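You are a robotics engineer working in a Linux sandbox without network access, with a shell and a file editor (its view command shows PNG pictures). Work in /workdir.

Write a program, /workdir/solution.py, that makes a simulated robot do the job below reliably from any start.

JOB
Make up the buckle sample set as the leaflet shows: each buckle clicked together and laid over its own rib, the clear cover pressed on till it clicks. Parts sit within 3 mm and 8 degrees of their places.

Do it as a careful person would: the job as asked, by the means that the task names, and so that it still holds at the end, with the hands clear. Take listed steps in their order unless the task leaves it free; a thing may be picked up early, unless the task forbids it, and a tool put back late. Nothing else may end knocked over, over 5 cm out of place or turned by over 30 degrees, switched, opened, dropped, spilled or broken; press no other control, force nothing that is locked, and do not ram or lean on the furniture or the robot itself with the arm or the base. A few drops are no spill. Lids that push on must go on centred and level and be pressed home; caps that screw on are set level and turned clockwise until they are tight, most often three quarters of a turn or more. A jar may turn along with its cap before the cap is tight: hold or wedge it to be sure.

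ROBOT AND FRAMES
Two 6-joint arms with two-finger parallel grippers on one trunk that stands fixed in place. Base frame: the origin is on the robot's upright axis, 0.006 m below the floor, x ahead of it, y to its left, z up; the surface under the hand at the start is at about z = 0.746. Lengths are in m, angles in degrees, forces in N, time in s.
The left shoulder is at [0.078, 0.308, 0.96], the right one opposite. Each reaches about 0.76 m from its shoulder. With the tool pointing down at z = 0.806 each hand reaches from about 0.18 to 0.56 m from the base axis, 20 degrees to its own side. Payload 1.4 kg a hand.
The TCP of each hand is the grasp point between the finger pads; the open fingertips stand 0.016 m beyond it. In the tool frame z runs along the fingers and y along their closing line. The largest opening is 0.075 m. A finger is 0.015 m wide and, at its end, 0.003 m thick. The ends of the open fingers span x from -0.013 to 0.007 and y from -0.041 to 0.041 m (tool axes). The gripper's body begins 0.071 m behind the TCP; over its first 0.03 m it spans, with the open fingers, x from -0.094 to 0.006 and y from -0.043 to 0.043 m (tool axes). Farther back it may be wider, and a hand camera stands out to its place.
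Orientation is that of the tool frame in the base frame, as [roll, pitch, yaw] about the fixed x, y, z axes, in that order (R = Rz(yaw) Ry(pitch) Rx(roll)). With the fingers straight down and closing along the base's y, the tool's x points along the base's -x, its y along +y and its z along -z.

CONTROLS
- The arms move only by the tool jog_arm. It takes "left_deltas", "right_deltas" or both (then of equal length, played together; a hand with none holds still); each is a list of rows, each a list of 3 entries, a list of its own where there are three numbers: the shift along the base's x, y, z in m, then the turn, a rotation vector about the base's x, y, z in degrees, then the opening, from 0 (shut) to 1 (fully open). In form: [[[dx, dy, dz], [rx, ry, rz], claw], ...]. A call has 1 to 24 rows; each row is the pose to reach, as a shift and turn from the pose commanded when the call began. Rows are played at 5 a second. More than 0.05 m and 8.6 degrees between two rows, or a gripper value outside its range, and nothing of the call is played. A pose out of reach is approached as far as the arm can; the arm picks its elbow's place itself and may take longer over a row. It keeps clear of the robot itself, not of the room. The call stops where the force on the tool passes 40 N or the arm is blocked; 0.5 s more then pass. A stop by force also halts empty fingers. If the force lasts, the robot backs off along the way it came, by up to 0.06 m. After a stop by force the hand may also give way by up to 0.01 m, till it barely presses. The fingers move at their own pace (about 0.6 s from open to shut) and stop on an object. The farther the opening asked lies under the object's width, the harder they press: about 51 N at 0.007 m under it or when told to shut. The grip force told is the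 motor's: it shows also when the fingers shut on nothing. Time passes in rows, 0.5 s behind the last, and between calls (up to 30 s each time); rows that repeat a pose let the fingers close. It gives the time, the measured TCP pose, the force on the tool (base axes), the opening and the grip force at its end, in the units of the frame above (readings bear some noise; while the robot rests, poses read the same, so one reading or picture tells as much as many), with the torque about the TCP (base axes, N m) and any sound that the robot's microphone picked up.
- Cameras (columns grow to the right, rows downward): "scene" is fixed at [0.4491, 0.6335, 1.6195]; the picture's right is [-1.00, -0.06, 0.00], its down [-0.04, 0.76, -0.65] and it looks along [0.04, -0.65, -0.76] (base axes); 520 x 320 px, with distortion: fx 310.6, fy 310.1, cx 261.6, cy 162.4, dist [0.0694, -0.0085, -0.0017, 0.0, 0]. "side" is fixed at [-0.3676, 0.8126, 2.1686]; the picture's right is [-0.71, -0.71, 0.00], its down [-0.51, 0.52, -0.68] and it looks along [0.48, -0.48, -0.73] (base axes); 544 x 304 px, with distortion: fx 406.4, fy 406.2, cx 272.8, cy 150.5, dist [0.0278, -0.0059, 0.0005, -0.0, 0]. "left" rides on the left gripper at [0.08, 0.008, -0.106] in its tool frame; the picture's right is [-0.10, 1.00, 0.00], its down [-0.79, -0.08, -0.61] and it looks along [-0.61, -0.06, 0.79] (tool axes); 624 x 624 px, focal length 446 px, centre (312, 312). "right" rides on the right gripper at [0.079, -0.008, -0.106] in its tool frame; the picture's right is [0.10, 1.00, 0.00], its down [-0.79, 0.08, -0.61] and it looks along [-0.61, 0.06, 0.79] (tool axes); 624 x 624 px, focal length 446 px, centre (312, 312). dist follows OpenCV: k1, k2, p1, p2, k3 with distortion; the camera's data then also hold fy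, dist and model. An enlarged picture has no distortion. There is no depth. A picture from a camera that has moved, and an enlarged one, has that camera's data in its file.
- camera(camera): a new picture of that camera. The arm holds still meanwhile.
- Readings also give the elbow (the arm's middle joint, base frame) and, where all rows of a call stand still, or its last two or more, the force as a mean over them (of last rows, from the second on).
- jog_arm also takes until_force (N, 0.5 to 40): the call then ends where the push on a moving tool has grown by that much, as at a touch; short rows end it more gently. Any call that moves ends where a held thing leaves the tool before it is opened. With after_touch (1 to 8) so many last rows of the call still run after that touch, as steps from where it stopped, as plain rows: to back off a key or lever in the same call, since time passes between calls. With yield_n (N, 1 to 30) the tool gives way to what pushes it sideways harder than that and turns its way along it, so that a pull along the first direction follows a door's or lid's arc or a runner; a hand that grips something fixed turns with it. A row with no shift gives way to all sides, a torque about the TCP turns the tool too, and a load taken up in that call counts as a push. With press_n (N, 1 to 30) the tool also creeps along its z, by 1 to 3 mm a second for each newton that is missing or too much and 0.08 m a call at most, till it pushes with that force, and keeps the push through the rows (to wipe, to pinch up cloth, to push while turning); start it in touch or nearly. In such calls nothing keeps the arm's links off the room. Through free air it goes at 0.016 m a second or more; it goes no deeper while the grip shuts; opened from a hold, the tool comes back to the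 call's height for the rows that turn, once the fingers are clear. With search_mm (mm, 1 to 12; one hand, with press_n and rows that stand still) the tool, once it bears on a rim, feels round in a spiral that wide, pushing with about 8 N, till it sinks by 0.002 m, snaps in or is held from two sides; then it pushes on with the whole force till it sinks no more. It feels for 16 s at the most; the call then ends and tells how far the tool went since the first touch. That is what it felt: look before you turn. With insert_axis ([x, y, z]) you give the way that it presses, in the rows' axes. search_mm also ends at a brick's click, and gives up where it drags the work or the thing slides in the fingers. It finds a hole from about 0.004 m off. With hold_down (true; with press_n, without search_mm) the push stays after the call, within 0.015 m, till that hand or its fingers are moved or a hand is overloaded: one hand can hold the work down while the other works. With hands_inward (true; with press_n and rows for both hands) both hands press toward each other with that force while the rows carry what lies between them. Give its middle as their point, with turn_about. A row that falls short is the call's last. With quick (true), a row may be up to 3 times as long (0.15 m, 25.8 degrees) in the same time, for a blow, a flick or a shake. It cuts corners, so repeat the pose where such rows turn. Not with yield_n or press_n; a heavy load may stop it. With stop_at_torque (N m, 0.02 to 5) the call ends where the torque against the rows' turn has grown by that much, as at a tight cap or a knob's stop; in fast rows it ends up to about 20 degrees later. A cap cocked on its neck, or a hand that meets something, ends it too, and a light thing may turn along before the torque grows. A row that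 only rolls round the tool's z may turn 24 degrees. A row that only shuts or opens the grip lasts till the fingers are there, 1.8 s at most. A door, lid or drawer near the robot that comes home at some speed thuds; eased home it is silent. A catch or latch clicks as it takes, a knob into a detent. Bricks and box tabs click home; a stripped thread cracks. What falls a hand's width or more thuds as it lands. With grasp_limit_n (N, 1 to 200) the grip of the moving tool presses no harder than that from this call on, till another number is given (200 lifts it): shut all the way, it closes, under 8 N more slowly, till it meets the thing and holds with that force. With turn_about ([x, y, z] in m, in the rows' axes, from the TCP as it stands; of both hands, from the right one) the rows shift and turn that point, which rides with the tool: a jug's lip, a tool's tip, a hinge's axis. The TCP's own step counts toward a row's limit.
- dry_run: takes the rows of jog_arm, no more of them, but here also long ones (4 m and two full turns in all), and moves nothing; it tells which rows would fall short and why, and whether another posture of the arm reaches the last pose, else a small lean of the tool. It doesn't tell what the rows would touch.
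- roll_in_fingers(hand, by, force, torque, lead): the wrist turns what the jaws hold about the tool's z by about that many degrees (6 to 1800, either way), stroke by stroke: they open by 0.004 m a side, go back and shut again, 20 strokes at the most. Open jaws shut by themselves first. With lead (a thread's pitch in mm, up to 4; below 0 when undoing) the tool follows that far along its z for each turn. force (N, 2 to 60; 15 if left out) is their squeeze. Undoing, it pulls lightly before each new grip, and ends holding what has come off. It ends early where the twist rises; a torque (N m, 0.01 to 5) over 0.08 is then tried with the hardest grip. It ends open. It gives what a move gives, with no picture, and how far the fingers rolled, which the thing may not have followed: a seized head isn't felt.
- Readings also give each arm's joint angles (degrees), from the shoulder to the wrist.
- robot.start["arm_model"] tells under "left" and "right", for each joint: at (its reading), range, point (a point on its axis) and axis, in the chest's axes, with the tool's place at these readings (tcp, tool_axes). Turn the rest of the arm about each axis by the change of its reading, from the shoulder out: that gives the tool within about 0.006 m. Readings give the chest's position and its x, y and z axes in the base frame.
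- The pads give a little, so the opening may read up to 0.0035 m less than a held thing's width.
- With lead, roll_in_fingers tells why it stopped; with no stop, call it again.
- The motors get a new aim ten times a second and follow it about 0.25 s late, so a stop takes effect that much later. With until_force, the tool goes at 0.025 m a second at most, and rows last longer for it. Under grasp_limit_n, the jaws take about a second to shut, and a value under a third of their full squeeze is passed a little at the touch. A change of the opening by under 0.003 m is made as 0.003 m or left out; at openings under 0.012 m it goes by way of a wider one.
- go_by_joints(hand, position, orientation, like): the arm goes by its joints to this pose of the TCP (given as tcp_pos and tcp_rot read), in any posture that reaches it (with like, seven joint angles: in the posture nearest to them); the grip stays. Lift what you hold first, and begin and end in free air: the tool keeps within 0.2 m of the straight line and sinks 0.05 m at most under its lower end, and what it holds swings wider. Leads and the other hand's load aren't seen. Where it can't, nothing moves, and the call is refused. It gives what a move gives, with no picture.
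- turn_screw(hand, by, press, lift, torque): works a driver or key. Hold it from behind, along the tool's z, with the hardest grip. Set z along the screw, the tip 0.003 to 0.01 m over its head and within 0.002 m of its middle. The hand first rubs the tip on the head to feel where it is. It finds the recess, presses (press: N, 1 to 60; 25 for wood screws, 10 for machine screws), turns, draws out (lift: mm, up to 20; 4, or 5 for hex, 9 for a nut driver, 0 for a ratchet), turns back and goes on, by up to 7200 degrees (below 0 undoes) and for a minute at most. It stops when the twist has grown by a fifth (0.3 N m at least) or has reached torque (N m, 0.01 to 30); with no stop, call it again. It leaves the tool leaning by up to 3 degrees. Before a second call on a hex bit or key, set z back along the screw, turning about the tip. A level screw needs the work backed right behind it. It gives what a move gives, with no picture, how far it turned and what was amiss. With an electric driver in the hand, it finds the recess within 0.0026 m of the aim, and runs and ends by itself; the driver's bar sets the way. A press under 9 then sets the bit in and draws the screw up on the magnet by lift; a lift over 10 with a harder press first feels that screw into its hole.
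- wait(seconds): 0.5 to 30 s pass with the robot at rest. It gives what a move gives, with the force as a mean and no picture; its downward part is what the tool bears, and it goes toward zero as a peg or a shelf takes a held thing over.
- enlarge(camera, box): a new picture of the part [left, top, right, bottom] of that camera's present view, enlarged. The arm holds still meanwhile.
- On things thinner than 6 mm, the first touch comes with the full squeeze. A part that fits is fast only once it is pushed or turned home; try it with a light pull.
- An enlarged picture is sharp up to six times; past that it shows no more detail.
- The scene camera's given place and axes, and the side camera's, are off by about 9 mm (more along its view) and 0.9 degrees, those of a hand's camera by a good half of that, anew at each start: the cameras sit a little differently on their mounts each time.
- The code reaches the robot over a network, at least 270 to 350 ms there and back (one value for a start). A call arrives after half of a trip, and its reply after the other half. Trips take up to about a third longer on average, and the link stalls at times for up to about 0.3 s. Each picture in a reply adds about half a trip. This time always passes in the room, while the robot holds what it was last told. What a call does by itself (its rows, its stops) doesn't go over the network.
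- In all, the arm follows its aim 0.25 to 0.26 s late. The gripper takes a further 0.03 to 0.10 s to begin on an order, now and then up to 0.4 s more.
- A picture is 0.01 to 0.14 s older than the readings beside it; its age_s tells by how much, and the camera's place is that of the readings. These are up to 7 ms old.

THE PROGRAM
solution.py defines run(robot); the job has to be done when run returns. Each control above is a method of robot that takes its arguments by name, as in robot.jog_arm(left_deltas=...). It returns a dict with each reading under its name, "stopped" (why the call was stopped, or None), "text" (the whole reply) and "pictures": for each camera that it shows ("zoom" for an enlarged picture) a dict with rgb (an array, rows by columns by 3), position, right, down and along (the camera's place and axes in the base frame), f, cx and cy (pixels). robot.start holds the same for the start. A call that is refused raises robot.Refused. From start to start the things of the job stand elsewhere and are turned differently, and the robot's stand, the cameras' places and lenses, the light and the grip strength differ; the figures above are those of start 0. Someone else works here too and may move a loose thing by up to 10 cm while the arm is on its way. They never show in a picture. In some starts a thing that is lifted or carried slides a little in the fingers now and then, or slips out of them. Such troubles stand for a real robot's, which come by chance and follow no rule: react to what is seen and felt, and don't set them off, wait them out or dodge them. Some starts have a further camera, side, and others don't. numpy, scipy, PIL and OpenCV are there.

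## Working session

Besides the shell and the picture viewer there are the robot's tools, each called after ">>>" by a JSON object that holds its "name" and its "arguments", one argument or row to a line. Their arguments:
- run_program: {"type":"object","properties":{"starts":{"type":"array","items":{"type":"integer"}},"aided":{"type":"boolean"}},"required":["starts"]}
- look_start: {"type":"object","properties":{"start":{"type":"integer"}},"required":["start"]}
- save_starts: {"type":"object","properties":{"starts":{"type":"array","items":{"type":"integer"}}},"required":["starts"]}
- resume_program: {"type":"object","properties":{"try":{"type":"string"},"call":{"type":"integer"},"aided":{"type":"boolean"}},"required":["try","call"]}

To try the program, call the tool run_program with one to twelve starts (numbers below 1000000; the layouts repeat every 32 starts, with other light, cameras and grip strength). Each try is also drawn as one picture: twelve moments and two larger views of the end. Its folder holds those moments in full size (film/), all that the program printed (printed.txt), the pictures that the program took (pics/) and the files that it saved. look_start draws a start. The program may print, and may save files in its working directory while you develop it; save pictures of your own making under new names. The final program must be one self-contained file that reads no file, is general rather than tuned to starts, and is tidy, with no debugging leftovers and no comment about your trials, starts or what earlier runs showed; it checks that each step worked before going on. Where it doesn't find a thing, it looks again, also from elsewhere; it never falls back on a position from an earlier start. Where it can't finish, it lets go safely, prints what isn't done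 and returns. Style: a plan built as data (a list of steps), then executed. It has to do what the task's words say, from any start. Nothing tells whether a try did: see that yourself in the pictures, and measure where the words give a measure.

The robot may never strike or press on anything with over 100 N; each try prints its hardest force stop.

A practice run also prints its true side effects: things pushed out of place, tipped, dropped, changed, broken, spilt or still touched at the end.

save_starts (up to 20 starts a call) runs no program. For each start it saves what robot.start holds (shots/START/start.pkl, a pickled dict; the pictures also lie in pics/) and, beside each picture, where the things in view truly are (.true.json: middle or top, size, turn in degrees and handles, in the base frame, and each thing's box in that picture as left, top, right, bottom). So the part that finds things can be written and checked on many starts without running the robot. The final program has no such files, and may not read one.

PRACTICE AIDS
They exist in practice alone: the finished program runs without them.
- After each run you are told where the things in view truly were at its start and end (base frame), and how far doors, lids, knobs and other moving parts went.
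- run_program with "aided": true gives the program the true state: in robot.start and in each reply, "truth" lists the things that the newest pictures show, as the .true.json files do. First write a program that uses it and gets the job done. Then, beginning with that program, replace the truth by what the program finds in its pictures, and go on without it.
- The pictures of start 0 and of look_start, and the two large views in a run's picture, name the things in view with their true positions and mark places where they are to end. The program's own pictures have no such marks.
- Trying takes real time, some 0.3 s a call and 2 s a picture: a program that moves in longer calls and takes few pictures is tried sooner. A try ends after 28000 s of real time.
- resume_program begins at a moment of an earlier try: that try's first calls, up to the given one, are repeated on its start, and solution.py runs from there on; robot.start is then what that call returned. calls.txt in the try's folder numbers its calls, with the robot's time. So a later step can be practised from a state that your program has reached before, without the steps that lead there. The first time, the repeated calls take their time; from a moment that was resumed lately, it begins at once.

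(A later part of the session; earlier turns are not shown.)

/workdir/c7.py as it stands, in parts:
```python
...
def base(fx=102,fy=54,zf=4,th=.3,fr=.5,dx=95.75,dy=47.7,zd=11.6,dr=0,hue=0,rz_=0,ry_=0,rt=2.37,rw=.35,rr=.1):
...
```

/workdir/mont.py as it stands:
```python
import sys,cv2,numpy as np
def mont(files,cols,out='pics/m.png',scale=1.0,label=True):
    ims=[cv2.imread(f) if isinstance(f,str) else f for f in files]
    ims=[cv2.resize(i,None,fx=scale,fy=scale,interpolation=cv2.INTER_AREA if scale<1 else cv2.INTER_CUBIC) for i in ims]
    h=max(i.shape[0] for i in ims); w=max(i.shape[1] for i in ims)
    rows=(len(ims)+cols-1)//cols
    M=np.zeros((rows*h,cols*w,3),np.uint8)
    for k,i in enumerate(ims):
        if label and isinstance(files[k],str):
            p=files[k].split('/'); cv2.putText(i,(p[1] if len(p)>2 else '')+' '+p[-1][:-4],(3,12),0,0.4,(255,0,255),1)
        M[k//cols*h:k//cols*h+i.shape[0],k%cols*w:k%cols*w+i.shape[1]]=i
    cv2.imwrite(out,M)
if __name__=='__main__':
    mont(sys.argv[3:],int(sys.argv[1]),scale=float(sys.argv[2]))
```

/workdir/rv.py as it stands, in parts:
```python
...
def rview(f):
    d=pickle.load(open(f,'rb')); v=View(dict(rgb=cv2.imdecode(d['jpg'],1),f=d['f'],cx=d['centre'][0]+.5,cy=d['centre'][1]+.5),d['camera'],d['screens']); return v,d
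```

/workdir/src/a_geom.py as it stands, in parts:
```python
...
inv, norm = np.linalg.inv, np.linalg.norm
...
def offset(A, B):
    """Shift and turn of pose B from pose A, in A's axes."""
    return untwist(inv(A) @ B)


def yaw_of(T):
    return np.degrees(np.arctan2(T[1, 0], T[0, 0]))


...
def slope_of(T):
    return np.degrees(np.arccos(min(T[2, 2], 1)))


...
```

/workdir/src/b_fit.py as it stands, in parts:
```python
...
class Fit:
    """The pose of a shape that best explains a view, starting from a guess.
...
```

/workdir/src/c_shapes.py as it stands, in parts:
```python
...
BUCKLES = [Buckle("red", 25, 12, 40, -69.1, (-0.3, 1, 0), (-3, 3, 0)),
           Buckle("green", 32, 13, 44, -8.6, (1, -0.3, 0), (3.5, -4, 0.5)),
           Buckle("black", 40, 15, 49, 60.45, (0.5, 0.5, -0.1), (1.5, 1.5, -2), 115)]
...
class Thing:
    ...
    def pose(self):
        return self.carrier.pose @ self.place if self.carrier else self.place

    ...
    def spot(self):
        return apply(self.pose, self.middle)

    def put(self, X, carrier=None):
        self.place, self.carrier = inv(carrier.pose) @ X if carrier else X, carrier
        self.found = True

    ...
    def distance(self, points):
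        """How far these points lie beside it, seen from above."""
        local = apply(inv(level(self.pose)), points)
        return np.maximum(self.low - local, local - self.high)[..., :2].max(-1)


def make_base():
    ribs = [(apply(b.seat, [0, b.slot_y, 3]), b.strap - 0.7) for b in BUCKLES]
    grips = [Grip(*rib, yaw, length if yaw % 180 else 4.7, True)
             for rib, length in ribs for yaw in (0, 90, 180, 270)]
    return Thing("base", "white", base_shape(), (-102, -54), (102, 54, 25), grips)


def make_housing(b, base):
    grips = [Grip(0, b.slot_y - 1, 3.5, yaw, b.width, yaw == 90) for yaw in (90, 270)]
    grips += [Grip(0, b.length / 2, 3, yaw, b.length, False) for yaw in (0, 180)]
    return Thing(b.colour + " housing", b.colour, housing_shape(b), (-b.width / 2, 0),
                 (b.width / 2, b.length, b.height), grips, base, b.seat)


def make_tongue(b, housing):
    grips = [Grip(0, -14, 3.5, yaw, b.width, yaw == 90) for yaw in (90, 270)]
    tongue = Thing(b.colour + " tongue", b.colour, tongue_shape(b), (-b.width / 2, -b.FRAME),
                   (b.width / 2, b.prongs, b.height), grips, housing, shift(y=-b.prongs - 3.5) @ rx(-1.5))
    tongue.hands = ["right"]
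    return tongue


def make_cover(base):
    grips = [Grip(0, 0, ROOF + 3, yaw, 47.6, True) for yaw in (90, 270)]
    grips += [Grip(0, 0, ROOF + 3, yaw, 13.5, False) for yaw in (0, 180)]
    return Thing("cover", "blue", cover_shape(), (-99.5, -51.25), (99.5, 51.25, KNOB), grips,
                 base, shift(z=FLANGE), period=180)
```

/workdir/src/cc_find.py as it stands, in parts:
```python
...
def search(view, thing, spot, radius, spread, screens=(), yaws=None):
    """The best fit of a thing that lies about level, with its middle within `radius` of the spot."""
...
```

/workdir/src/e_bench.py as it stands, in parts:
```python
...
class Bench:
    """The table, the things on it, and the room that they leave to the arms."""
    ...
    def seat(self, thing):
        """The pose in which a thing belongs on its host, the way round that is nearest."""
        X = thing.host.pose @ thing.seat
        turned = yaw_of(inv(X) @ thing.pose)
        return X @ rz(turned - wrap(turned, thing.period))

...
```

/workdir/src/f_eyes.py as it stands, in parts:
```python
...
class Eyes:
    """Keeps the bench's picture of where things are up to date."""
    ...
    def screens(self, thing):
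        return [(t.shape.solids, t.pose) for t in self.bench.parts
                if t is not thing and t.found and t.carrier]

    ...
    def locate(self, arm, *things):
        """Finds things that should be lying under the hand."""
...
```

```bash
cd /workdir && cat src/h_job.py exp/trace.py; cat t21.py rv.py crop.py ed.py
```

```text
# ---------------------------------------------------------------- the job

class Job:
    """The steps that make up the set, and the checks that tell whether they are done."""

    def __init__(self, robot):
        self.bench = Bench(robot)
        self.eyes = Eyes(robot, self.bench)
        self.hands = Hands(self.bench, self.eyes)
        self.upset, self.clicked = False, set()

    def across(self, X, y, z, arms=None):
        """The arm and the pose that best close the fingers along a buckle at X, round its y."""
        choices = [(arm, hold(0, y, z, yaw, 7)) for arm in arms or self.bench.arms for yaw in (0, 180)]
        return max(choices, key=lambda c: min(leeway(c[0].hand, X @ c[1]), 20) - 10 * c[0].parked)

    def suits(self, X, spare):
        """Whether the arms can do all their work on a base at X, with that much to spare.

        The right hand has to come down on the tongues' seats from the side, clear of the housings.
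        """
        bench = self.bench
        left, right = bench.arms
        for b in BUCKLES:
            housing, tongue = (X @ b.seat @ hold(0, y, 3, 90, 0) for y in (b.slot_y, -b.prongs - 16))
            ahead = np.degrees(np.arcsin(unit((tongue[:3, 3] - shoulder("right"))[:2]) @ X[:2, 1]))
            if not (bench.admits(left, housing, OPEN, [], spare) and ahead < 16 - spare
                    and bench.admits(right, shift(-spare) @ tongue, OPEN, [], spare)):
                return False
        return bench.on_table(bench.base, X)

    def base_is_ready(self):
        bench, base = self.bench, self.bench.base
        return (any(map(self.is_seated, bench.housings.values()))
                or self.suits(base.pose, 8) and not bench.in_the_way(base, base.pose, 15))

    def draw_base(self):
        """Clears a place where both arms can work on the base, and sets it down there."""
        bench, base = self.bench, self.bench.base
        steps = itertools.product(range(-40, 121, 10), range(-200, 201, 10), range(-30, 31, 5))
        poses = (shift(365 + x, y, bench.z) @ rz(yaw - 130) for x, y, yaw in sorted(steps, key=norm))
        goal = min(itertools.islice((X for X in poses if self.suits(X, 14)), 60),
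                   key=lambda X: len(bench.in_the_way(base, X, 25)), default=None)
        if goal is None:
            raise Trouble("there is no room to work in")
        bench.site.put(goal)
        for thing in bench.in_the_way(base, goal, 25):
            self.hands.move_aside(thing)
        bench.site.found = False
        if not bench.in_the_way(base, goal, 20):
            arm = self.hands.fetch(base, goal)
            self.hands.set_down(base, goal)
            self.eyes.locate(arm, base)

    def is_seated(self, thing):
        if thing.carrier is not self.bench.base or not thing.found:
            return False
        return (np.abs(offset(self.bench.seat(thing), thing.pose)) < (3.5, 3.5, 4, 6, 6, 8)).all()

    def watch(self, arm):
        view = arm.look()
        self.eyes.check_load(view, arm)
        self.eyes.check_base(view)

    def lay(self, thing, lip, gate, hover, within):
        """Lowers a thing into its seat, and tells which arm holds it there.

        Coming down from `hover`, it has to be in line at the height `gate`, or it stays on the `lip`.
        """
        bench, host = self.bench, thing.host
        arm = self.hands.fetch(thing, bench.seat(thing))
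        seat = max((thing.seat @ rz(yaw) for yaw in range(0, 360, thing.period)),
                   key=lambda X: leeway(arm.hand, host.pose @ X @ inv(thing.place)))

        def at(height):
            return host.pose @ seat @ shift(z=height)

        bench.go(arm, arm.over(at(gate) @ inv(thing.place), hover - gate + 3))
        error = np.eye(4)
        for _ in range(4):
            for _ in range(5):
                self.watch(arm)
                if arm.inch(error @ at(gate), thing.place, within, hover - gate):
                    break
            for _ in range(2):
                arm.dip(at(-1), thing.place)
                self.watch(arm)
                height = offset(at(0), thing.pose)[2]
                if not 3 < height < lip - 3:
                    break
            error = self.depth_error(arm, at(0 if height < lip - 3 else lip))
            if height < lip - 3 and (np.abs(offset(error @ at(0), thing.pose)[:2]) < 2.2).all():
                return arm
            arm.dip(at(hover + 2), thing.place)
        raise Trouble(f"the {thing.name} does not go into its seat")

    def depth_error(self, arm, rest):
        """How far off the camera sees the thing in a hand, given that it rests at this height."""
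        thing = self.bench.load(arm)
        point = apply(thing.pose, [0, thing.grips[0].y, 0])
        sight = point - (arm.pose @ arm.mount)[:3, 3]
        return shift(*sight / sight[2] * np.clip(apply(inv(rest), point)[2], -1.2, 1.2))

    def leave(self, arm, thing):
        self.hands.let_go(thing)
        self.eyes.locate(arm, thing)

    def lay_housing(self, b):
        housing, lip = self.bench.housings[b], b.rib_height
        self.leave(self.lay(housing, lip, lip, lip + 7, (0.5, 0.5, 1, 1.2, 1.2, 0.8)), housing)

    def lay_tongue(self, b):
        """Sets a tongue before its housing and, by the first joint alone, swings its tips in."""
        tongue = self.bench.tongues[b]
        arm = self.lay(tongue, b.height - 2.5, 0, b.height + 4, (0.8, 1.2, 1, 1, 0.8, 1.2))
        for _ in range(4):
            depth = offset(tongue.host.pose, tongue.pose)[1] + b.prongs
            if depth > 4:
                return self.leave(arm, tongue)
            swing = (12 - depth) / jacobian(arm.hand, arm.joints, tongue.place)[1, 0]
            arm.follow(np.linspace(arm.joints, arm.joints + swing * SWIVEL, 8)[1:])
            self.watch(arm)
        raise Trouble(f"the {tongue.name} does not enter its housing")

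    def gap(self, b):
        """How far a tongue still has to slide into its housing; endless if it is not lined up."""
        tongue = self.bench.tongues[b]
        if b in self.clicked:
            return 0
        if tongue.carrier is not self.bench.base or not tongue.found:
            return np.inf
        x, y, z, *angles = offset(self.bench.housings[b].pose, tongue.pose @ shift(y=b.prongs))
        slack = 2.5 if y > 4 else 1                 # once inside, the housing guides it
        lined_up = -6 < y < b.prongs + 5 and max(abs(x) / 2.5, abs(z) / 3, norm(angles) / 9) < slack
        return b.prongs - y if lined_up else np.inf

    def push_tongue(self, b):
        """Slides a tongue into its housing with the back of a finger, by opening the hand."""
        bench, tongue = self.bench, self.bench.tongues[b]
        arm, G = self.across(level(tongue.pose), -b.FRAME - 9, 4.5)
        arm.opening = OPEN
        bench.go(arm, arm.over(level(tongue.pose) @ shift(y=45) @ G, 35))
        self.eyes.locate(arm, tongue.host, tongue)
        if self.gap(b) == np.inf:
            raise Trouble(f"the {tongue.name} is not lined up")
        stroke = min(self.gap(b) + 2, OPEN / 2)
        arm.opening = 0
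        arm.slide(arm.over(level(tongue.pose) @ G, 22))
        arm.land(level(tongue.pose) @ G, 20)
        arm.grip(2 * stroke, rows=12)
        tongue.put(tongue.pose @ shift(y=stroke - 4), bench.base)
        self.hover_to_click(b)

    def hover_to_click(self, b):
        bench, housing, tongue = self.bench, self.bench.housings[b], self.bench.tongues[b]
        arm, G = self.across(level(housing.pose), (b.length - 10) / 2, b.height - 6)
        arm.opening = OPEN
        bench.go(arm, arm.over(level(housing.pose) @ shift(y=-8) @ G, 30))
        self.eyes.locate(arm, housing, tongue)
        return arm

    def click(self, b):
        """Squeezes a buckle shut, one finger in the tongue's window and one behind the housing."""
        arm, housing = self.hover_to_click(b), self.bench.housings[b]
        if self.gap(b) > 9:
            raise Trouble(f"the {b.colour} tongue is not far enough in")
        near, far = -self.gap(b) - 11.5, b.length + 5
        T = level(housing.pose) @ self.across(level(housing.pose), (near + far) / 2, b.height - 5, [arm])[1]
        arm.opening = min(far - near, OPEN)
        arm.slide(arm.over(T, 14))
        arm.land(T, 12, touch=True)
        arm.heard = ""
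        arm.grip(0)
        shut = "snap" in arm.heard or "click" in arm.heard
        arm.grip(arm.width + 10)
        arm.slide(arm.over(arm.pose, 25), 8)
        if not shut:
            raise Trouble(f"the {b.colour} buckle did not click")
        self.clicked.add(b)
        self.bench.tongues[b].put(housing.pose @ shift(y=-0.5), self.bench.base)

    def lay_cover(self):
        cover, lip = self.bench.cover, DECK - FLANGE
        self.leave(self.lay(cover, lip, lip - 1, 30, (0.6, 0.6, 1, 0.8, 0.6, 0.35)), cover)

    def press_cover(self):
        bench, cover = self.bench, self.bench.cover
        grasp = next(g for g in bench.grasps(cover, level(cover.pose), []) if g.grip.fine)
        arm, T = grasp.arm, level(cover.pose) @ hold(0, 0, ROOF + 1, grasp.grip.yaw, 7)
        arm.opening = 66
        bench.go(arm, arm.over(T, 22))
        arm.land(T, 20)
        arm.heard = ""
        arm.play([arm.joints] * 24, press_n=30)
        shut = "snap" in arm.heard or "click" in arm.heard
        arm.slide(shift(z=40) @ arm.pose)
        if not shut:
            raise Trouble("the cover did not click")
        self.clicked.add(cover)

    def recover(self):
        """After a mishap, lays down whatever a hand still holds and lifts the hands clear."""
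        bench = self.bench
        for arm in bench.arms:
            thing = bench.load(arm)
            if thing:
                arm.grip(0)
            if thing and arm.width > 2.5:
                self.hands.put_aside(thing)
            elif not arm.parked:
                if thing:
                    thing.put(thing.at((*thing.spot[:2], bench.z), yaw_of(thing.pose)))
                    thing.found = False
                arm.grip(arm.width + 12)
                arm.slide(shift(z=30) @ arm.pose)
        self.upset = False


Step = namedtuple("Step", "title action is_done")
MOST_STEPS, MOST_FAILURES = 150, 6


def make_plan(job):
    bench, eyes = job.bench, job.eyes
    plan = [
        Step("let go safely", job.recover, lambda: not job.upset),
        Step("find the base", partial(eyes.survey, [bench.base]), lambda: bench.base.found),
        Step("calibrate the arms", eyes.calibrate, lambda: eyes.calibrated),
        Step("map the table", eyes.map_table, lambda: len(bench.edges) > 0),
        Step("find the parts", partial(eyes.survey, bench.things), lambda: all(t.found for t in bench.things)),
        Step("draw the base near", job.draw_base, job.base_is_ready)]
    for b in BUCKLES:
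        plan.append(Step(f"lay the {b.colour} housing over its rib", partial(job.lay_housing, b),
                         partial(job.is_seated, bench.housings[b])))
    for b in BUCKLES:
        plan += [
            Step(f"line up the {b.colour} tongue", partial(job.lay_tongue, b), lambda b=b: job.gap(b) < np.inf),
            Step(f"push the {b.colour} tongue in", partial(job.push_tongue, b), lambda b=b: job.gap(b) < 9),
            Step(f"click the {b.colour} buckle shut", partial(job.click, b), lambda b=b: b in job.clicked)]
    return plan + [
        Step("lay the cover on", job.lay_cover, partial(job.is_seated, bench.cover)),
        Step("press the cover home", job.press_cover, lambda: bench.cover in job.clicked),
        Step("take the hands away", bench.withdraw, lambda: all(arm.parked for arm in bench.arms))]


def execute(plan, job, errors):
    """Carries out the first step that is not done, over and over, till none is left or one keeps failing."""
    failures = Counter()
    for _ in range(MOST_STEPS):
        step = next((step for step in plan if not step.is_done()), None)
        if step is None or failures[step.title] >= MOST_FAILURES:
            return
        try:
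            step.action()
        except errors as trouble:
            print(f"{step.title}: {trouble}")
            job.upset = True
        failures[step.title] += not step.is_done()


def run(robot):
    job, errors = Job(robot), (Trouble, robot.Refused)
    plan = make_plan(job)
    execute(plan, job, errors)
    execute([plan[0], plan[-1]], job, errors)
    undone = [step.title for step in plan if not step.is_done()]
    print("Not done: " + "; ".join(undone) if undone else "The set is made up.")
# ---- development only: tracing, overlays, saved states
import pickle,time,io,traceback,sys
np.set_printoptions(precision=2,suppress=True,linewidth=200)
DBG=dict(n=0,calls=0,t=0,job=None,fits=[],view=None,truth={})
STOP_AFTER=globals().get('STOP_AFTER'); VERBOSE=globals().get('VERBOSE',0)
def log(*a): print(f"[{DBG['calls']:3d} {DBG['t']:4.0f}]",*a)
class Proxy:
    def __init__(s,r): s.r=r; s.start=r.start; s.Refused=r.Refused
    def __getattr__(s,k):
        def f(**kw):
            DBG['calls']+=1; r=getattr(s.r,k)(**kw); DBG['t']=r.get('time_s',DBG['t'])
            x=[l for l in r['text'].split('\n') if l and not l.startswith(('time_s','left_','right_','chest','stops so far','left joints allow','right joints allow'))] if k not in('camera','enlarge') else 0
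            if x: log('   <',k,x)
            for t in r.get('truth') or []: DBG['truth'][t['name']]=t
            return r
        return f
def flush():
    v=DBG['view']
    if v is None: return
    img=(255*(np.clip(v.rgb[...,::-1],0,255)/255)**.75).astype(np.uint8).copy(); y=12
    for name,S,X,scr,sc in DBG['fits']:
        P,_,_,_,o,_=S.seen_from(v,X,scr)
        for p,oo in zip(v.project(apply(X,P)),o): cv2.circle(img,tuple(int(a) for a in p*16),12,(255,0,255) if oo else (255,255,0),-1,cv2.LINE_AA,4)
        y+=14; cv2.putText(img,f'{name} {sc:.2f}',(3,y),0,.45,(255,0,0),1)
    cv2.imwrite(f"v{DBG['n']:03d}.jpg",img)
    pickle.dump(dict(jpg=cv2.imencode('.png',v.rgb.astype(np.uint8))[1],f=v.f,centre=v.centre,camera=v.camera,screens=v.screens,fits=[(f[0],f[2],f[3],f[4]) for f in DBG['fits']],state=DBG['vstate']),open(f"v{DBG['n']:03d}.pkl",'wb'))
    DBG['view']=None; DBG['fits']=[]
_take=take_view
def take_view(*a,**k):
    flush(); DBG['n']+=1; DBG['view']=_take(*a,**k); b=DBG['job'].bench
    DBG['vstate']=dict(z=b.z,things={t.name:(t.pose,getattr(t.carrier,'name',getattr(t.carrier,'hand',None)),t.found) for t in b.things if t.place is not None},arms={a.hand:(a.pose,a.width) for a in b.arms})
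    return DBG['view']
_fit=Fit.__init__
def fit_init(s,view,shape,guess,spread,reaches,screens=(),prior=None):
    _fit(s,view,shape,guess,spread,reaches,screens,prior)
    if view is DBG['view']:
        name=next((t.name for t in DBG['job'].bench.things if t.shape is shape),'?'); old=[f for f in DBG['fits'] if f[0]==name]
        if not old or old[0][4]<s.score: DBG['fits']=[f for f in DBG['fits'] if f[0]!=name]+[(name,shape,s.pose,screens,s.score)]; DBG['cnt',name]=s.count
Fit.__init__=fit_init
def scores(): return f"v{DBG['n']:03d} "+' '.join(f"{f[0]}:{f[4]:.2f}/{DBG['cnt',f[0]]}" for f in DBG['fits'])
def where(t):
    b=DBG['job'].bench
    if t.place is None: return None
    if t.seat is not None and b.base.distance(t.spot)<30: return 'seat'+str(offset(b.seat(t),t.pose))
    return str(np.r_[t.spot[:2],t.spot[2]-b.z,yaw_of(t.pose),slope_of(t.pose)].round(1))
def after(cls,name,fn):
    old=getattr(cls,name)
    def f(s,*a,**k):
        r='!'
        try: r=old(s,*a,**k); return r
        finally: fn(s,r,*a)
    setattr(cls,name,f)
after(Eyes,'locate',lambda s,r,arm,*t:log('  locate',arm.hand[0],scores(),where(t[-1])))
after(Eyes,'spot',lambda s,r,look,view,things:log('  spot',f"v{DBG['n']:03d}",'missing',[t.name for t in things if not t.found]))
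after(Eyes,'search',lambda s,r,view,t,spot,*a:sys._getframe(2).f_code.co_name in('spot','<dictcomp>') and log('    search',f"v{DBG['n']:03d}",t.name,spot.round(),round(r.score,2),r.count))
after(Eyes,'fit_base',lambda s,r,v:log('  fit_base',scores(),untwist(r.pose).round()))
after(Eyes,'map_table',lambda s,r:log('  cameras',[offset(camera_pose(s.robot.start['pictures'][n]),c)[3:] for n,c in s.cameras.items()]))
after(Eyes,'survey',lambda s,r,things:[log('   ',t.name,where(t)) for t in things])
after(Job,'watch',lambda s,r,arm:log('  watch',scores(),where(s.bench.load(arm)),'B',where(s.bench.base)))
after(Hands,'choose',lambda s,r,t,*a:log('  choose',t.name,r[0] and r!='!' and (r[0].arm.hand,'yaw',r[0].grip.yaw,'x',round(r[0].grip.x),'tilt',r[0].tilt,r[0].opening,None if r[1] is None else np.r_[r[1][:2,3],yaw_of(r[1])].round())))
after(Hands,'take',lambda s,r,t,g:log('  take width',round(g.arm.width,1),g.grip.width))
after(Arm,'land',lambda s,r,T,*a:log('  land',(s.pose-T)[:3,3],offset(T,s.pose)[3:],'F',s.force))
after(Arm,'grip',lambda s,r,o:o==0 and log('   grip',round(s.width,1)))
if VERBOSE: after(Arm,'play',lambda s,r,p:log('    P',s.hand[0],len(p),s.reading.round(0),'read-aim',s.reading-s.aim,s.force,s.reply[s.hand+'_wrist_torque']))
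_follow=Arm.follow
def follow(s,path):
    q0=s.joints; _follow(s,path); pickle.dump((s.hand,sys._getframe(1).f_code.co_name,q0,np.array(path),s.joints,s.reading-s.aim,s.force,s.reply[s.hand+'_wrist_torque']),open('moves.pkl','ab'))
Arm.follow=follow
_solve=solve_biases
def solve_biases(*a):
    r=_solve(*a); log('  biases',r[0],untwist(r[1]),'misfit',round(r[2],1),[round(a.mount_score,2) for a in DBG['job'].bench.arms]); return r
def objects(job): return [job,job.bench,job.eyes,job.hands,*job.bench.arms,*job.bench.things,job.bench.site,*BUCKLES]
SKIP=('robot','shape','grips','reply','seat','host','low','high','middle','radius','underside','period')
def save(job):
    O=objects(job)
    class P(pickle.Pickler):
        def persistent_id(s,o): return next((i for i,x in enumerate(O) if x is o),None)
    lens={n:{k:(np.zeros(v.shape[:2]+(0,)) if k=='rgb' else v) for k,v in p.items()} for n,p in job.eyes.robot.start['pictures'].items()}
    with open(f"state_{DBG['calls']}.pkl",'wb') as f: P(f).dump(([{k:v for k,v in vars(o).items() if k not in SKIP} for o in O[:-3]],DBG['calls'],DBG['n'],lens))
def load(job):
    O=objects(job)
    class U(pickle.Unpickler):
        def persistent_load(s,i): return O[i]
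    V,DBG['calls'],DBG['n'],lens=U(io.BytesIO(STATE)).load()
    for o,v in zip(O,V): vars(o).update(v)
    job.eyes.robot.start['pictures']={n:{**p,'rgb':np.zeros(p['rgb'].shape[:2]+(3,),np.uint8)} for n,p in lens.items()}
_plan=make_plan
def make_plan(job):
    DBG['job']=job
    if 'STATE' in globals(): load(job)
    def traced(step):
        def f():
            log('STEP',step.title,'cpu',round(time.process_time())); save(job); step.action()
            if STOP_AFTER and STOP_AFTER in step.title: raise KeyboardInterrupt
        return step._replace(action=f)
    if 'experiment' in globals(): experiment(job); raise KeyboardInterrupt
    return [traced(s) for s in _plan(job)]
_run=run
def run(robot):
    p=Proxy(robot); t0=time.time()
    if 'STATE' in globals():
        class U(pickle.Unpickler):
            def persistent_load(s,i): return i
        lens=U(io.BytesIO(STATE)).load()[3]; p.start=dict(robot.start if 'left_width' in robot.start else robot.wait(seconds=.5))
        p.start['pictures']={n:{**q,'rgb':np.zeros(q['rgb'].shape[:2]+(3,),np.uint8)} for n,q in lens.items()}
    try: _run(p)
    except KeyboardInterrupt: pass
    except Exception: traceback.print_exc(file=sys.stdout)
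    flush(); save(DBG['job']); log('END real',round(time.time()-t0),'cpu',round(time.process_time()))
from crop import *
ims=[]
for f in sys.argv[2:]:
    v,d=rview(f); st=d['state']
    for n,X,scr,sc in d['fits']:
        if sys.argv[1] in n:
            X0=st['things'][n][0]; S=TH[n].shape; F=Fit(v,S,X0,(3,3,.3,.3,.3,3),(2,1.5,1,1),scr); G=Fit(v,S,X0,(15,15,8,1.5,1.5,10),(5,3,2,1,1),scr); print(F.score,F.merit,offset(X0,F.pose),G.score,G.merit,offset(X0,G.pose))
            ims+=[crop(v,S,F.pose,scr),crop(v,S,G.pose,scr)]
mont.mont(ims[::2]+ims[1::2],len(ims)//2)
from t7 import *
import dev
def rview(f):
    d=pickle.load(open(f,'rb')); v=View(dict(rgb=cv2.imdecode(d['jpg'],1),f=d['f'],cx=d['centre'][0]+.5,cy=d['centre'][1]+.5),d['camera'],d['screens']); return v,d
from rv import *
import sys
def crop(v,S,X,scr,size=700,gamma=.6,dots=True):
    P,o,dd,c,s,ol=find_edges(v,S,X,2.0,scr); allp=v.project(apply(X,S.rows[:,:3])); lo,hi=allp.min(0)-12,allp.max(0)+12; k=size/(hi-lo).max()
    img=cv2.warpAffine((255*(np.clip(v.rgb[...,::-1],0,255)/255)**gamma).astype(np.uint8),np.array([[k,0,-lo[0]*k],[0,k,-lo[1]*k]]),(size,size),flags=cv2.INTER_CUBIC)
    hit=(np.abs(dd)<np.maximum(.5,.9/s))&(c>.025*(1+3*S.hue.any()*ol))
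    for p,q,h in zip(v.project(apply(X,P)),v.project(apply(X,P+o*dd[:,None])),hit):
        if dots: cv2.circle(img,tuple(int(a) for a in (p-lo)*k),1,(0,255,0) if h else (255,0,255),-1)
        if dots and not h: cv2.line(img,tuple(int(a) for a in (p-lo)*k),tuple(int(a) for a in (q-lo)*k),(255,0,0))
    return img
if __name__=='__main__':
    ims=[]
    for f in sorted(sum((glob.glob(a) for a in sys.argv[2:]),[])):
        v,d=rview(f)
        for n,X,scr,sc in d['fits']:
            if sys.argv[1] in n:
                F=Fit(v,TH[n].shape,X,(8,8,8,5,5,5),(3,2,1,1),scr); ims.append(crop(v,TH[n].shape,F.pose,scr)); cv2.putText(ims[-1],f'{f[5:]} {n} {F.score:.2f}',(3,15),0,.5,(255,0,0))
    mont.mont(ims,3 if len(ims)>4 else 2)
def sub(f,*pairs):
    f='/workdir/'+f; s=open(f).read()
    for a,b in zip(pairs[::2],pairs[1::2]):
        if isinstance(a,tuple):
            i=s.index(a[0]); j=s.index(a[1],i+1) if a[1] else len(s); s=s[:i]+b+s[j:]
        else:
            assert s.count(a)==1,(f,a,s.count(a)); s=s.replace(a,b)
    open(f,'w').write(s)
```

```bash
cd /workdir && cat dev.py t7.py t18.py | head -80; tail -30 runs/029_start12/printed.txt; ls runs
```

```text
import glob,pickle,json
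for f in sorted(glob.glob('/workdir/src/*.py')): exec(compile(open(f).read(),f,'exec'))
import mont
np.set_printoptions(precision=2,suppress=True,linewidth=170)
def loadpic(f):
    p=json.load(open(f[:-4]+'.json'));p['rgb']=cv2.imread(f)[...,::-1].copy();return p
def draw(view,shape,X,screens=(),img=None,k=1,col=(255,0,255),gamma=0.7):
    if img is None: img=cv2.resize((255*(np.clip(view.rgb[...,::-1],0,255)/255)**gamma).astype(np.uint8),None,fx=k,fy=k,interpolation=cv2.INTER_CUBIC)
    P,_,_,_,o,_=shape.seen_from(view,X,screens)
    for p,oo in zip(view.project(apply(X,P)),o): cv2.circle(img,tuple(int(a) for a in ((p+.5)*k-.5)*16),14,col if oo else (255,255,0),-1,cv2.LINE_AA,4)
    return img
def truepose(t): return shift(t['centre'][0]*1000,t['centre'][1]*1000,t['foot_top_z'][0]*1000)@rz(t['yaw'])

def calibrate(build,p,items,free,rounds=6,reach=(2,1),sp=(30,30,30,8,8,20),wp=0.3):
    """items: [view,X,screens,kwargs,prior]; joint Gauss-Newton over shape parameters and poses"""
    from scipy.spatial import cKDTree
    p=dict(p); Wp=np.diag(0.02/np.square(np.array(sp,float)))
    for it in range(rounds):
        cache={}
        def get(kw):
            key=str(kw)
            if key not in cache:
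                S=build(**p,**kw); dS=[]
                for n in free:
                    for e in (0.003,-0.003):
                        S2=build(**{**p,n:p[n]+e},**kw)
                        if len(S2.rows)==len(S.rows): break
                    dS.append((S2.rows-S.rows)/e if len(S2.rows)==len(S.rows) else 0*S.rows)
                cache[key]=S,dS
            return cache[key]
        H=np.eye(len(free))*wp; g=np.zeros(len(free)); sc=[];rs=[];back=[]
        for item in items:
            v,X,scr,kw,pr=item; S,dS=get(kw)
            e=find_edges(v,S,X,reach[0] if it<rounds/2 else reach[-1],scr)
            if e is None: continue
            P,o,d,c,s,ol=e; keep=S.seen_from(v,X,scr)[5]; sc.append(np.mean((np.abs(d)<np.maximum(.45,.9/s))&(c>.025)))
            A=np.hstack([o,np.radians(np.cross(P,o))]); bul=(o*(S.rows[keep,6:9]+S.rows[keep,9:12])).sum(1); ry_=P-apply(inv(X),v.eye); bul=np.where((ry_*S.rows[keep,6:9]).sum(1)*(ry_*S.rows[keep,9:12]).sum(1)>0,1+.3*bul,bul)
            Bm=np.stack([(D[keep,:3]*o).sum(1)+D[keep,15]*(1-bul) for D in dS],1)
            w=np.minimum(c/0.06,1)**2/(1+(d/(1.0 if it<rounds/2 else 0.3))**2)**2; J=np.hstack([A,Bm]); M=J.T@(J*w[:,None]); r=J.T@(w*d); M[:6,:6]+=Wp; r[:6]+=Wp@offset(X,pr)
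            K=M[6:,:6]@inv(M[:6,:6]); H+=M[6:,6:]-K@M[:6,6:]; g+=r[6:]-K@r[:6]; rs.append(np.median(np.abs(d))); back.append((item,M,r))
        x=np.linalg.solve(H,g)
        for item,M,r in back: item[1]=item[1]@twist(np.linalg.solve(M[:6,:6],r[:6]-M[:6,6:]@x))
        for n,a in zip(free,x): p[n]=round(float(p[n]+a),2)
    print(', '.join(f'{n}={p[n]}' for n in free)); print('  score',np.sort(sc)[:8],'med',np.median(sc).round(2),'res',np.median(rs).round(3))
    return p
def read(r,h): return pose(Rotation.from_euler('xyz',r[h+'_tcp_rot'],degrees=True).as_matrix(),np.array(r[h+'_tcp_pos'])*1000)
from t6 import *
import time
TH={t.name:t for t in [make_base(),make_cover(None)]+[f(b,None) for b in BUCKLES for f in (make_housing,make_tongue)]}
def nm(n): return n.replace('grey sample ','').replace('clear sample ','').replace(' buckle','')
if __name__=='__main__':
  ims=[]
  for st in range(32):
    s=pickle.load(open(f'shots/{st}/start.pkl','rb')); line=f'{st:2d}'
    for cam in ('scene','side'):
        v=View(s['pictures'][cam]); T={nm(t['name']):t for t in json.load(open(f'shots/{st}/pics/000_{cam}.true.json'))['things']}
        C={z:Chart(v,742+z) for z in (8,42)}
        for n,th in TH.items():
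            if n not in T: line+='     -'; continue
            d=[norm(p[:2]-1000*np.array(T[n]['centre'][:2])) for p in C[42 if n=='cover' else 8].spots(th.colour,8)]; k=[i for i,x in enumerate(d) if x<(50 if cam=='scene' else 70)]
            line+=f'  {k[0]}:{d[k[0]]:2.0f}' if k else '  MISS'
        line+=' |'
        if cam=='scene':
            c=C[8]; im=(255*(c.rgb[...,::-1]/255)**.8).astype(np.uint8).copy(); im[c.wood]//=2
            P=c.table(np.r_[1000*np.array(truths(st)['grey sample base']['centre'][:2]),750]); H=cv2.convexHull(((P-(150,-780))/4).astype(np.int32)); cv2.polylines(im,[H],True,(255,0,255)); ims.append(np.ascontiguousarray(im.transpose(1,0,2)[::-1,::-1]))
    print(line)
  print(list(TH)); mont.mont(ims,5,scale=.85)
from rv import *
import sys
for f in sorted(sum((glob.glob(a) for a in sys.argv[2:]),[])):
    v,d=rview(f); st=d['state']
    if v.eye[2]>1200 or 'base' not in st['things']: continue
    for n,X,scr,sc in d['fits']:
        if sys.argv[1] not in n or sc<.7: continue
        car=st['things'].get(n,(0,None))[1]; ref=st['arms'][car][0]@inv(hold(0,0,0,90,0)) if car in SIDE else shift(z=st['z'])
        fits=[Fit(v,TH[n].shape,shift(*unit(X[:3,3]-v.eye)*k)@X,(8,8,8,10,5,5),(3,2,1,1),scr) for k in (-3,0,3,6)]
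        b=best(fits); u=inv(ref)@b.pose
        if car in SIDE: print(f[5:],n,'HELD',apply(u,(0,TH[n].grips[0].y,0)).round(1),untwist(u)[3:].round(1),f's{b.score:.2f}/{b.count}')
        elif car is None: print(f[5:],n,'z',round(apply(u,TH[n].middle)[2],1),(np.degrees(u[2,:2])).round(1),f's{b.score:.2f}/{b.count}')
[291  684]     search v087 black tongue [298. -36. 734.] 0.33 328
[292  684]     search v088 black housing [374. -60. 734.] 0.28 149
[292  684]     search v088 black tongue [374. -60. 734.] 0.3 253
[293  684]     search v089 black housing [158.  12. 734.] 1.0 16
[293  684]     search v089 black tongue [158.  12. 734.] 1.0 13
[294  684]     search v090 black housing [ 354. -100.  734.] 0.33 155
[294  684]     search v090 black tongue [ 354. -100.  734.] 0.28 276
[295  684]     search v091 black housing [338. -20. 734.] 0.6 77
[295  684]     search v091 black tongue [338. -20. 734.] 0.35 257
[295  684]   spot v091 missing ['black housing']
[295  684]   locate r v091 black housing:0.60/77 black tongue:0.35/257 seat[   0.79   58.5   -11.47   -0.46    0.33 -179.75]
[295  684]   take width 74.9 49
lay the black housing over its rib: the black housing is not where it was
[295  684] STEP let go safely cpu 25
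[297  699] STEP find the parts cpu 25
[301  708]     search v093 black housing [150. 404. 734.] 0.33 175
[301  708]     search v093 black tongue [150. 404. 734.] 0.2 305
[302  708]     search v094 black housing [318. -68. 734.] 0.87 154
[302  708]     search v094 black tongue [318. -68. 734.] 0.35 254
[302  708]   spot v094 missing []
[302  708]     base [ 361.4    4.7    1.9 -127.2    0. ]
[302  708]     red housing seat[-0.67  0.66 -0.   -0.   -0.    0.2 ]
[302  708]     green housing seat[-1.06  0.58 -0.   -0.    0.   -0.01]
[302  708]     black housing seat[ 16.9    2.23 -12.82  -0.34  -2.4    0.68]
[302  708]     red tongue seat[-0.   27.59  0.72  1.5   0.    0.  ]
[302  708]     green tongue seat[ 0.   31.59  0.83  1.5  -0.   -0.  ]
[302  708]     black tongue seat[-16.65  33.19  14.37   1.84   2.41  -0.87]
[302  708]     cover [679.7  27.2   2.3  85.    0.9]
Not done: lay the black housing over its rib; line up the black tongue; push the black tongue in; click the black buckle shut; lay the cover on; press the cover home
[302  708] END real 150 cpu 28
003_start1
004_start0
005_start1
005_start3
006_start3
007_start7
008_start7
009_start3
010_start3
011_start3
012_start3
013_start3
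014_start3
015_start3
016_start3
017_start3
018_start3
019_start3
020_start3
021_start3
022_start0
022_start3
023_start0
023_start3
024_start3
025_start12
025_start7
026_start12
027_start12
028_start12
029_start12
```

```bash
cd /workdir && cat > rl.py <<'E'
# offline replay of locate: rl.py RUN(S)  (uses 'locate' lines of printed.txt)
from crop import *
import re,types
def bench_of(d):
    b=Bench.__new__(Bench); b.arms=[]; b.base=make_base(); b.cover=make_cover(b.base)
    b.housings={k:make_housing(k,b.base) for k in BUCKLES}; b.tongues={k:make_tongue(k,b.housings[k]) for k in BUCKLES}
    b.parts=[*b.housings.values(),*b.tongues.values()]; b.things=[b.base,*b.parts,b.cover]; b.site=make_base(); return b
B=bench_of(None); BT={t.name:t for t in B.things}
def setup(f):
    v,d=rview(f); st=d['state']; B.z=st['z']
    arms={h:types.SimpleNamespace(hand=h,pose=a[0],width=a[1],look=lambda *k:v) for h,a in st['arms'].items()}
    for t in B.things: t.place=None; t.carrier=None; t.found=False
    for n,(X,c,found) in st['things'].items(): BT[n].put(X,BT.get(c) or arms.get(c)); BT[n].found=found
    E=Eyes.__new__(Eyes); E.bench=B; E.calibrated=True
    arm=min(arms.values(),key=lambda a:norm(a.pose[:3,3]-v.eye)); arm.mount=inv(arm.pose)@v.camera; B.arms=list(arms.values())
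    return v,d,E,arm
def where(t):
    if t.seat is not None and B.base.distance(t.spot)<30: return 'seat'+str(offset(B.seat(t),t.pose).round(1))
    return str(np.r_[t.spot[:2],t.spot[2]-B.z,yaw_of(t.pose),slope_of(t.pose)].round(1))
if __name__=='__main__':
  for run_ in sys.argv[1:]:
    last=0
    for l in open(f'runs/{run_}/printed.txt'):
        m=re.search(r'locate . v(\d+) (.*)',l)
        if not m: continue
        try: v,d,E,arm=setup(f'runs/{run_}/v{m[1]}.pkl')
        except FileNotFoundError: continue
        if v.f>500: continue
        names=[n for n in re.findall(r'([a-z][a-z ]+):\d',m[2])]; names=[n for n in names if n!='base'] or ['base']
        sc={}; _i=Fit.__init__
        def fi(s,view,shape,*a,**k): _i(s,view,shape,*a,**k); sc[id(s.pose)]=s
        Fit.__init__=fi; t0=time.time()
        try: E.locate(arm,*[BT[n] for n in names]); r=''
        except Trouble as e: r=str(e)
        Fit.__init__=_i
        def s(t): F=Fit(v,t.shape,t.pose,(1,)*6,(),E.screens(t)); return f'{F.score:.2f}/{F.count}'
        print(run_,m[1],*[f'{n} {s(BT[n])} {where(BT[n])}' for n in names],r,f'{time.time()-t0:.1f}s')
E
python3 rl.py 025_start12 025_start7 028_start12 029_start12 > /tmp/rl0.txt; cat /tmp/rl0.txt; grep -n "v07[3-9]" runs/029_start12/printed.txt
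```

```text
025_start12 024 red housing 0.92/146 [407.8  71.4  -2.7 -81.2   0.3]  0.0s
025_start12 025 base 1.00/347 [470.  -90.   -0.1 148.7   0.1]  0.2s
025_start12 026 base 0.02/347 [470.  -90.   -0.1 148.7   0. ] the base is not where it was 0.4s
025_start12 029 base 1.00/357 [410.3 -35.    0.3 148.6   0.1]  0.2s
025_start12 030 base 0.88/305 [ 364.2    1.7    2.4 -129.8    0.3]  0.2s
025_start12 031 red housing 0.99/146 [ 438.9  151.1   -3.1 -109.     0.2]  0.0s
025_start12 036 red housing 0.86/152 seat[-0.1  0.5 -0.  -0.   0.  -1.2]  0.2s
025_start12 037 green housing 0.95/170 [ 502.9  221.8   -3.3 -139.9    0.5]  0.0s
025_start12 040 green housing 0.85/169 seat[-0.6 -0.  -0.  -0.  -0.  -0. ]  0.3s
025_start12 041 black housing 1.00/201 [639.1 247.4  -3.7 -99.7   0.9]  0.0s
025_start12 042 black housing 1.00/144 [ 440.5  -57.    -0.4 -126.3    0.2]  0.0s
025_start12 046 black housing 0.66/216 seat[ 1.  -0.2  0.   0.   0.   0.9]  0.3s
025_start12 047 red tongue 0.98/207 [ 444.9 -345.1   -1.8 -111.7    0.5]  0.3s
025_start12 051 red tongue 1.00/166 seat[-0.7  2.5  0.1  1.5 -0.   0.2]  0.4s
025_start12 052 red housing 0.95/134 seat[-0.   0.7  0.  -0.   0.   0.2] red tongue 0.87/242 seat[-1.8  1.1  0.   1.5  0.  -1.1]  0.4s
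025_start12 053 red housing 0.96/119 seat[-0.5  0.8 -0.  -0.  -0.   0.1] red tongue 0.99/118 seat[-0.5 26.2  0.7  1.5 -0.  -0.1]  0.4s
025_start12 054 red housing 0.97/119 seat[-0.5  0.7 -0.  -0.  -0.   0.2] red tongue 0.97/118 seat[-0.4 26.1  0.7  1.5 -0.  -0.1]  0.4s
025_start12 055 green tongue 0.96/238 [ 517.2 -255.8   -1.2 -107.2    0.3]  0.3s
025_start12 064 green tongue 1.00/200 seat[ 0.6  1.5  0.   1.5 -0.   0.2]  0.5s
025_start12 065 green housing 0.95/153 seat[-1.3  0.5  0.  -0.  -0.  -1.4] green tongue 0.81/273 seat[ 1.7  0.1 -0.   1.5 -0.   1.4]  0.5s
025_start12 066 green housing 0.95/135 seat[-0.7  0.7 -0.  -0.  -0.  -0.1] green tongue 0.95/133 seat[-0.6 30.2  0.8  1.5 -0.  -0. ]  0.5s
025_start12 067 green housing 0.96/135 seat[-0.7  0.7 -0.  -0.   0.  -0.1] green tongue 0.95/134 seat[-0.6 30.2  0.8  1.5 -0.  -0.1]  0.5s
025_start12 068 black tongue 0.99/275 [ 469.4 -463.2   -0.9 -110.8    1. ]  0.4s
025_start12 093 black tongue 0.91/248 [ 261.     6.     2.1 -113.7    0.4]  0.0s
025_start12 094 black tongue 0.89/266 [ 258.9    5.2    0.6 -113.8    0.3]  0.0s
025_start12 095 black tongue 0.92/265 [ 261.2    4.4    0.8 -114.     0.3]  0.0s
025_start12 096 black tongue 0.91/265 [ 259.5    6.6    0.5 -113.7    0.3]  0.0s
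025_start12 097 black tongue 0.90/264 [ 261.7    5.1    0.7 -114.     0.4]  0.0s
025_start7 024 base 1.00/471 [ 348.9 -132.9   -0.5   80.3    0.1]  0.3s
025_start7 025 base 0.76/437 [ 363.6   -0.2    1.5 -129.4    0.8]  0.3s
025_start7 032 red housing 0.89/142 [448.9 143.1  -5.4 -69.1   1.1]  0.2s
025_start7 041 red housing 0.86/152 seat[-0.2  0.4  0.   0.   0.  -0.1]  0.3s
025_start7 042 green housing 0.99/145 [565.6  56.1  -5.8 -91.    0.7]  0.2s
025_start7 043 green housing 0.96/185 [ 505.8    5.9    1.9 -159.3    0.2]  0.0s
025_start7 044 green housing 0.94/180 [ 504.2    3.6   -5.1 -159.2    0.4]  0.0s
025_start7 048 green housing 0.85/178 seat[ 0.   0.1  0.   0.   0.  -0.1]  0.3s
025_start7 049 black housing 0.99/139 [ 397.8  238.1   -4.7 -103.9    1.2]  0.2s
025_start7 053 black housing 1.00/206 [ 259.  -120.9    0.6 -128.6    0.1]  0.0s
025_start7 057 black housing 0.83/206 seat[ 0.2  0.1  0.   0.  -0.   0.8]  0.3s
025_start7 058 red tongue 0.99/204 [ 477.3 -310.6   -1.  -128.1    0.1]  0.3s
025_start7 068 red tongue 0.99/167 seat[-1.7  2.   0.1  1.5 -0.   1.4]  0.4s
025_start7 069 red tongue 1.00/178 seat[-1.7  1.8  0.1  1.5 -0.   1.3]  0.4s
025_start7 075 red tongue 1.00/170 seat[-1.4  1.5  0.   1.5 -0.   0.1]  0.4s
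025_start7 076 red housing 0.95/134 seat[-1.3  0.6  0.  -0.   0.  -1.6] red tongue 0.85/242 seat[-0.1 -0.3  0.   1.5 -0.   1.7]  0.5s
025_start7 077 red housing 0.96/119 seat[-0.9  0.7  0.  -0.   0.  -0.4] red tongue 0.97/120 seat[-0.6 26.   0.7  1.5  0.  -0.1]  0.4s
025_start7 078 red housing 0.99/119 seat[-0.8  0.7  0.  -0.   0.  -0.4] red tongue 0.97/118 seat[-0.6 26.   0.7  1.5  0.  -0.1]  0.4s
025_start7 079 green tongue 0.99/207 [ 620.8 -225.7    0.2 -115.9    0.3]  0.3s
025_start7 080 green tongue 1.00/221 [ 620.3 -226.1    0.6 -115.9    0.3]  0.0s
025_start7 081 green tongue 1.00/238 [ 377.7 -148.3   -1.  -134.1    0. ]  0.0s
025_start7 084 green tongue 0.93/192 seat[ 0.   2.6  0.1  1.5  0.  -0.7]  0.4s
025_start7 085 green housing 0.93/153 seat[ 0.4  0.7  0.  -0.   0.  -0.6] green tongue 0.77/273 seat[-0.3  0.9  0.   1.5  0.  -0.2]  1.5s
025_start7 086 green housing 0.93/137 seat[-0.1  0.8  0.  -0.   0.   0.1] green tongue 0.95/134 seat[-0.6 30.   0.8  1.5  0.  -0.1]  0.5s
025_start7 087 green housing 0.91/134 seat[-0.   0.8  0.  -0.   0.   0.1] green tongue 0.95/133 seat[-0.6 30.   0.8  1.5  0.  -0.1]  0.5s
025_start7 088 black tongue 0.94/264 [ 573.2 -325.4    0.   -60.4    0.5]  0.4s
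025_start7 104 black tongue 1.00/274 [ 288.8   93.3    2.2 -131.7    1.1]  0.4s
025_start7 105 black tongue 1.00/278 [ 289.3   93.1    1.9 -131.8    0.6]  0.1s
025_start7 130 black tongue 0.87/251 [ 256.8    4.9    1.  -121.9    0.3]  0.1s
025_start7 131 black tongue 0.89/255 [ 258.4    2.7    0.7 -122.1    0.2]  0.1s
025_start7 132 black tongue 0.87/253 [ 256.9    5.2    1.2 -121.8    0.5]  0.1s
025_start7 133 black tongue 0.87/253 [ 258.     4.6    1.4 -122.     0.4]  0.1s
028_start12 068 black tongue 0.99/275 [ 469.8 -463.2   -0.5 -110.8    0.8]  0.4s
029_start12 068 black tongue 0.99/275 [ 469.8 -463.2   -0.5 -110.8    0.8]  0.4s
029_start12 074 black tongue 1.00/201 seat[-1.6 10.8  0.3  1.5  0.  -2.3]  0.5s
029_start12 075 black housing 0.77/176 seat[0.8 0.7 0.  0.  0.  0.2] black tongue 0.78/273 seat[-1.5  9.3  0.2  1.5  0.  -1.9]  2.4s
029_start12 076 black housing 0.61/163 seat[ 0.3  1.2  0.  -0.   0.  -0. ] black tongue 0.90/155 seat[-0.5 34.4  0.9  1.5 -0.  -0.2]  1.5s
029_start12 085 black housing 0.62/107 seat[   0.8   58.5  -11.5   -0.5    0.3 -179.8]  1.2s
10:[258  602]   watch v073 black tongue:1.00/131 base:0.99/112 seat[-0.37 10.58  0.82 -0.2  -0.17 -2.29] B [ 357.1    6.1    1.3 -129.3    0.1]
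11:[262  609]   locate r v074 base:0.98/177 black tongue:1.00/196 seat[-1.59 10.8   0.27  1.48  0.03 -2.25]
13:[265  617]   locate r v075 base:0.91/204 black housing:0.77/176 black tongue:0.78/273 seat[-1.51  9.29  0.23  1.5   0.02 -1.89]
15:[270  632]   locate r v076 base:0.93/379 black housing:0.79/150 black tongue:0.91/153 seat[-0.55 34.45  0.89  1.5  -0.   -0.17]
17:[273  636]     search v078 black housing [354. -60. 734.] 0.52 122
18:[273  636]     search v078 black tongue [354. -60. 734.] 0.29 318
19:[274  636]     search v079 black housing [382. -28. 734.] 0.5 100
20:[274  636]     search v079 black tongue [382. -28. 734.] 0.37 157
```

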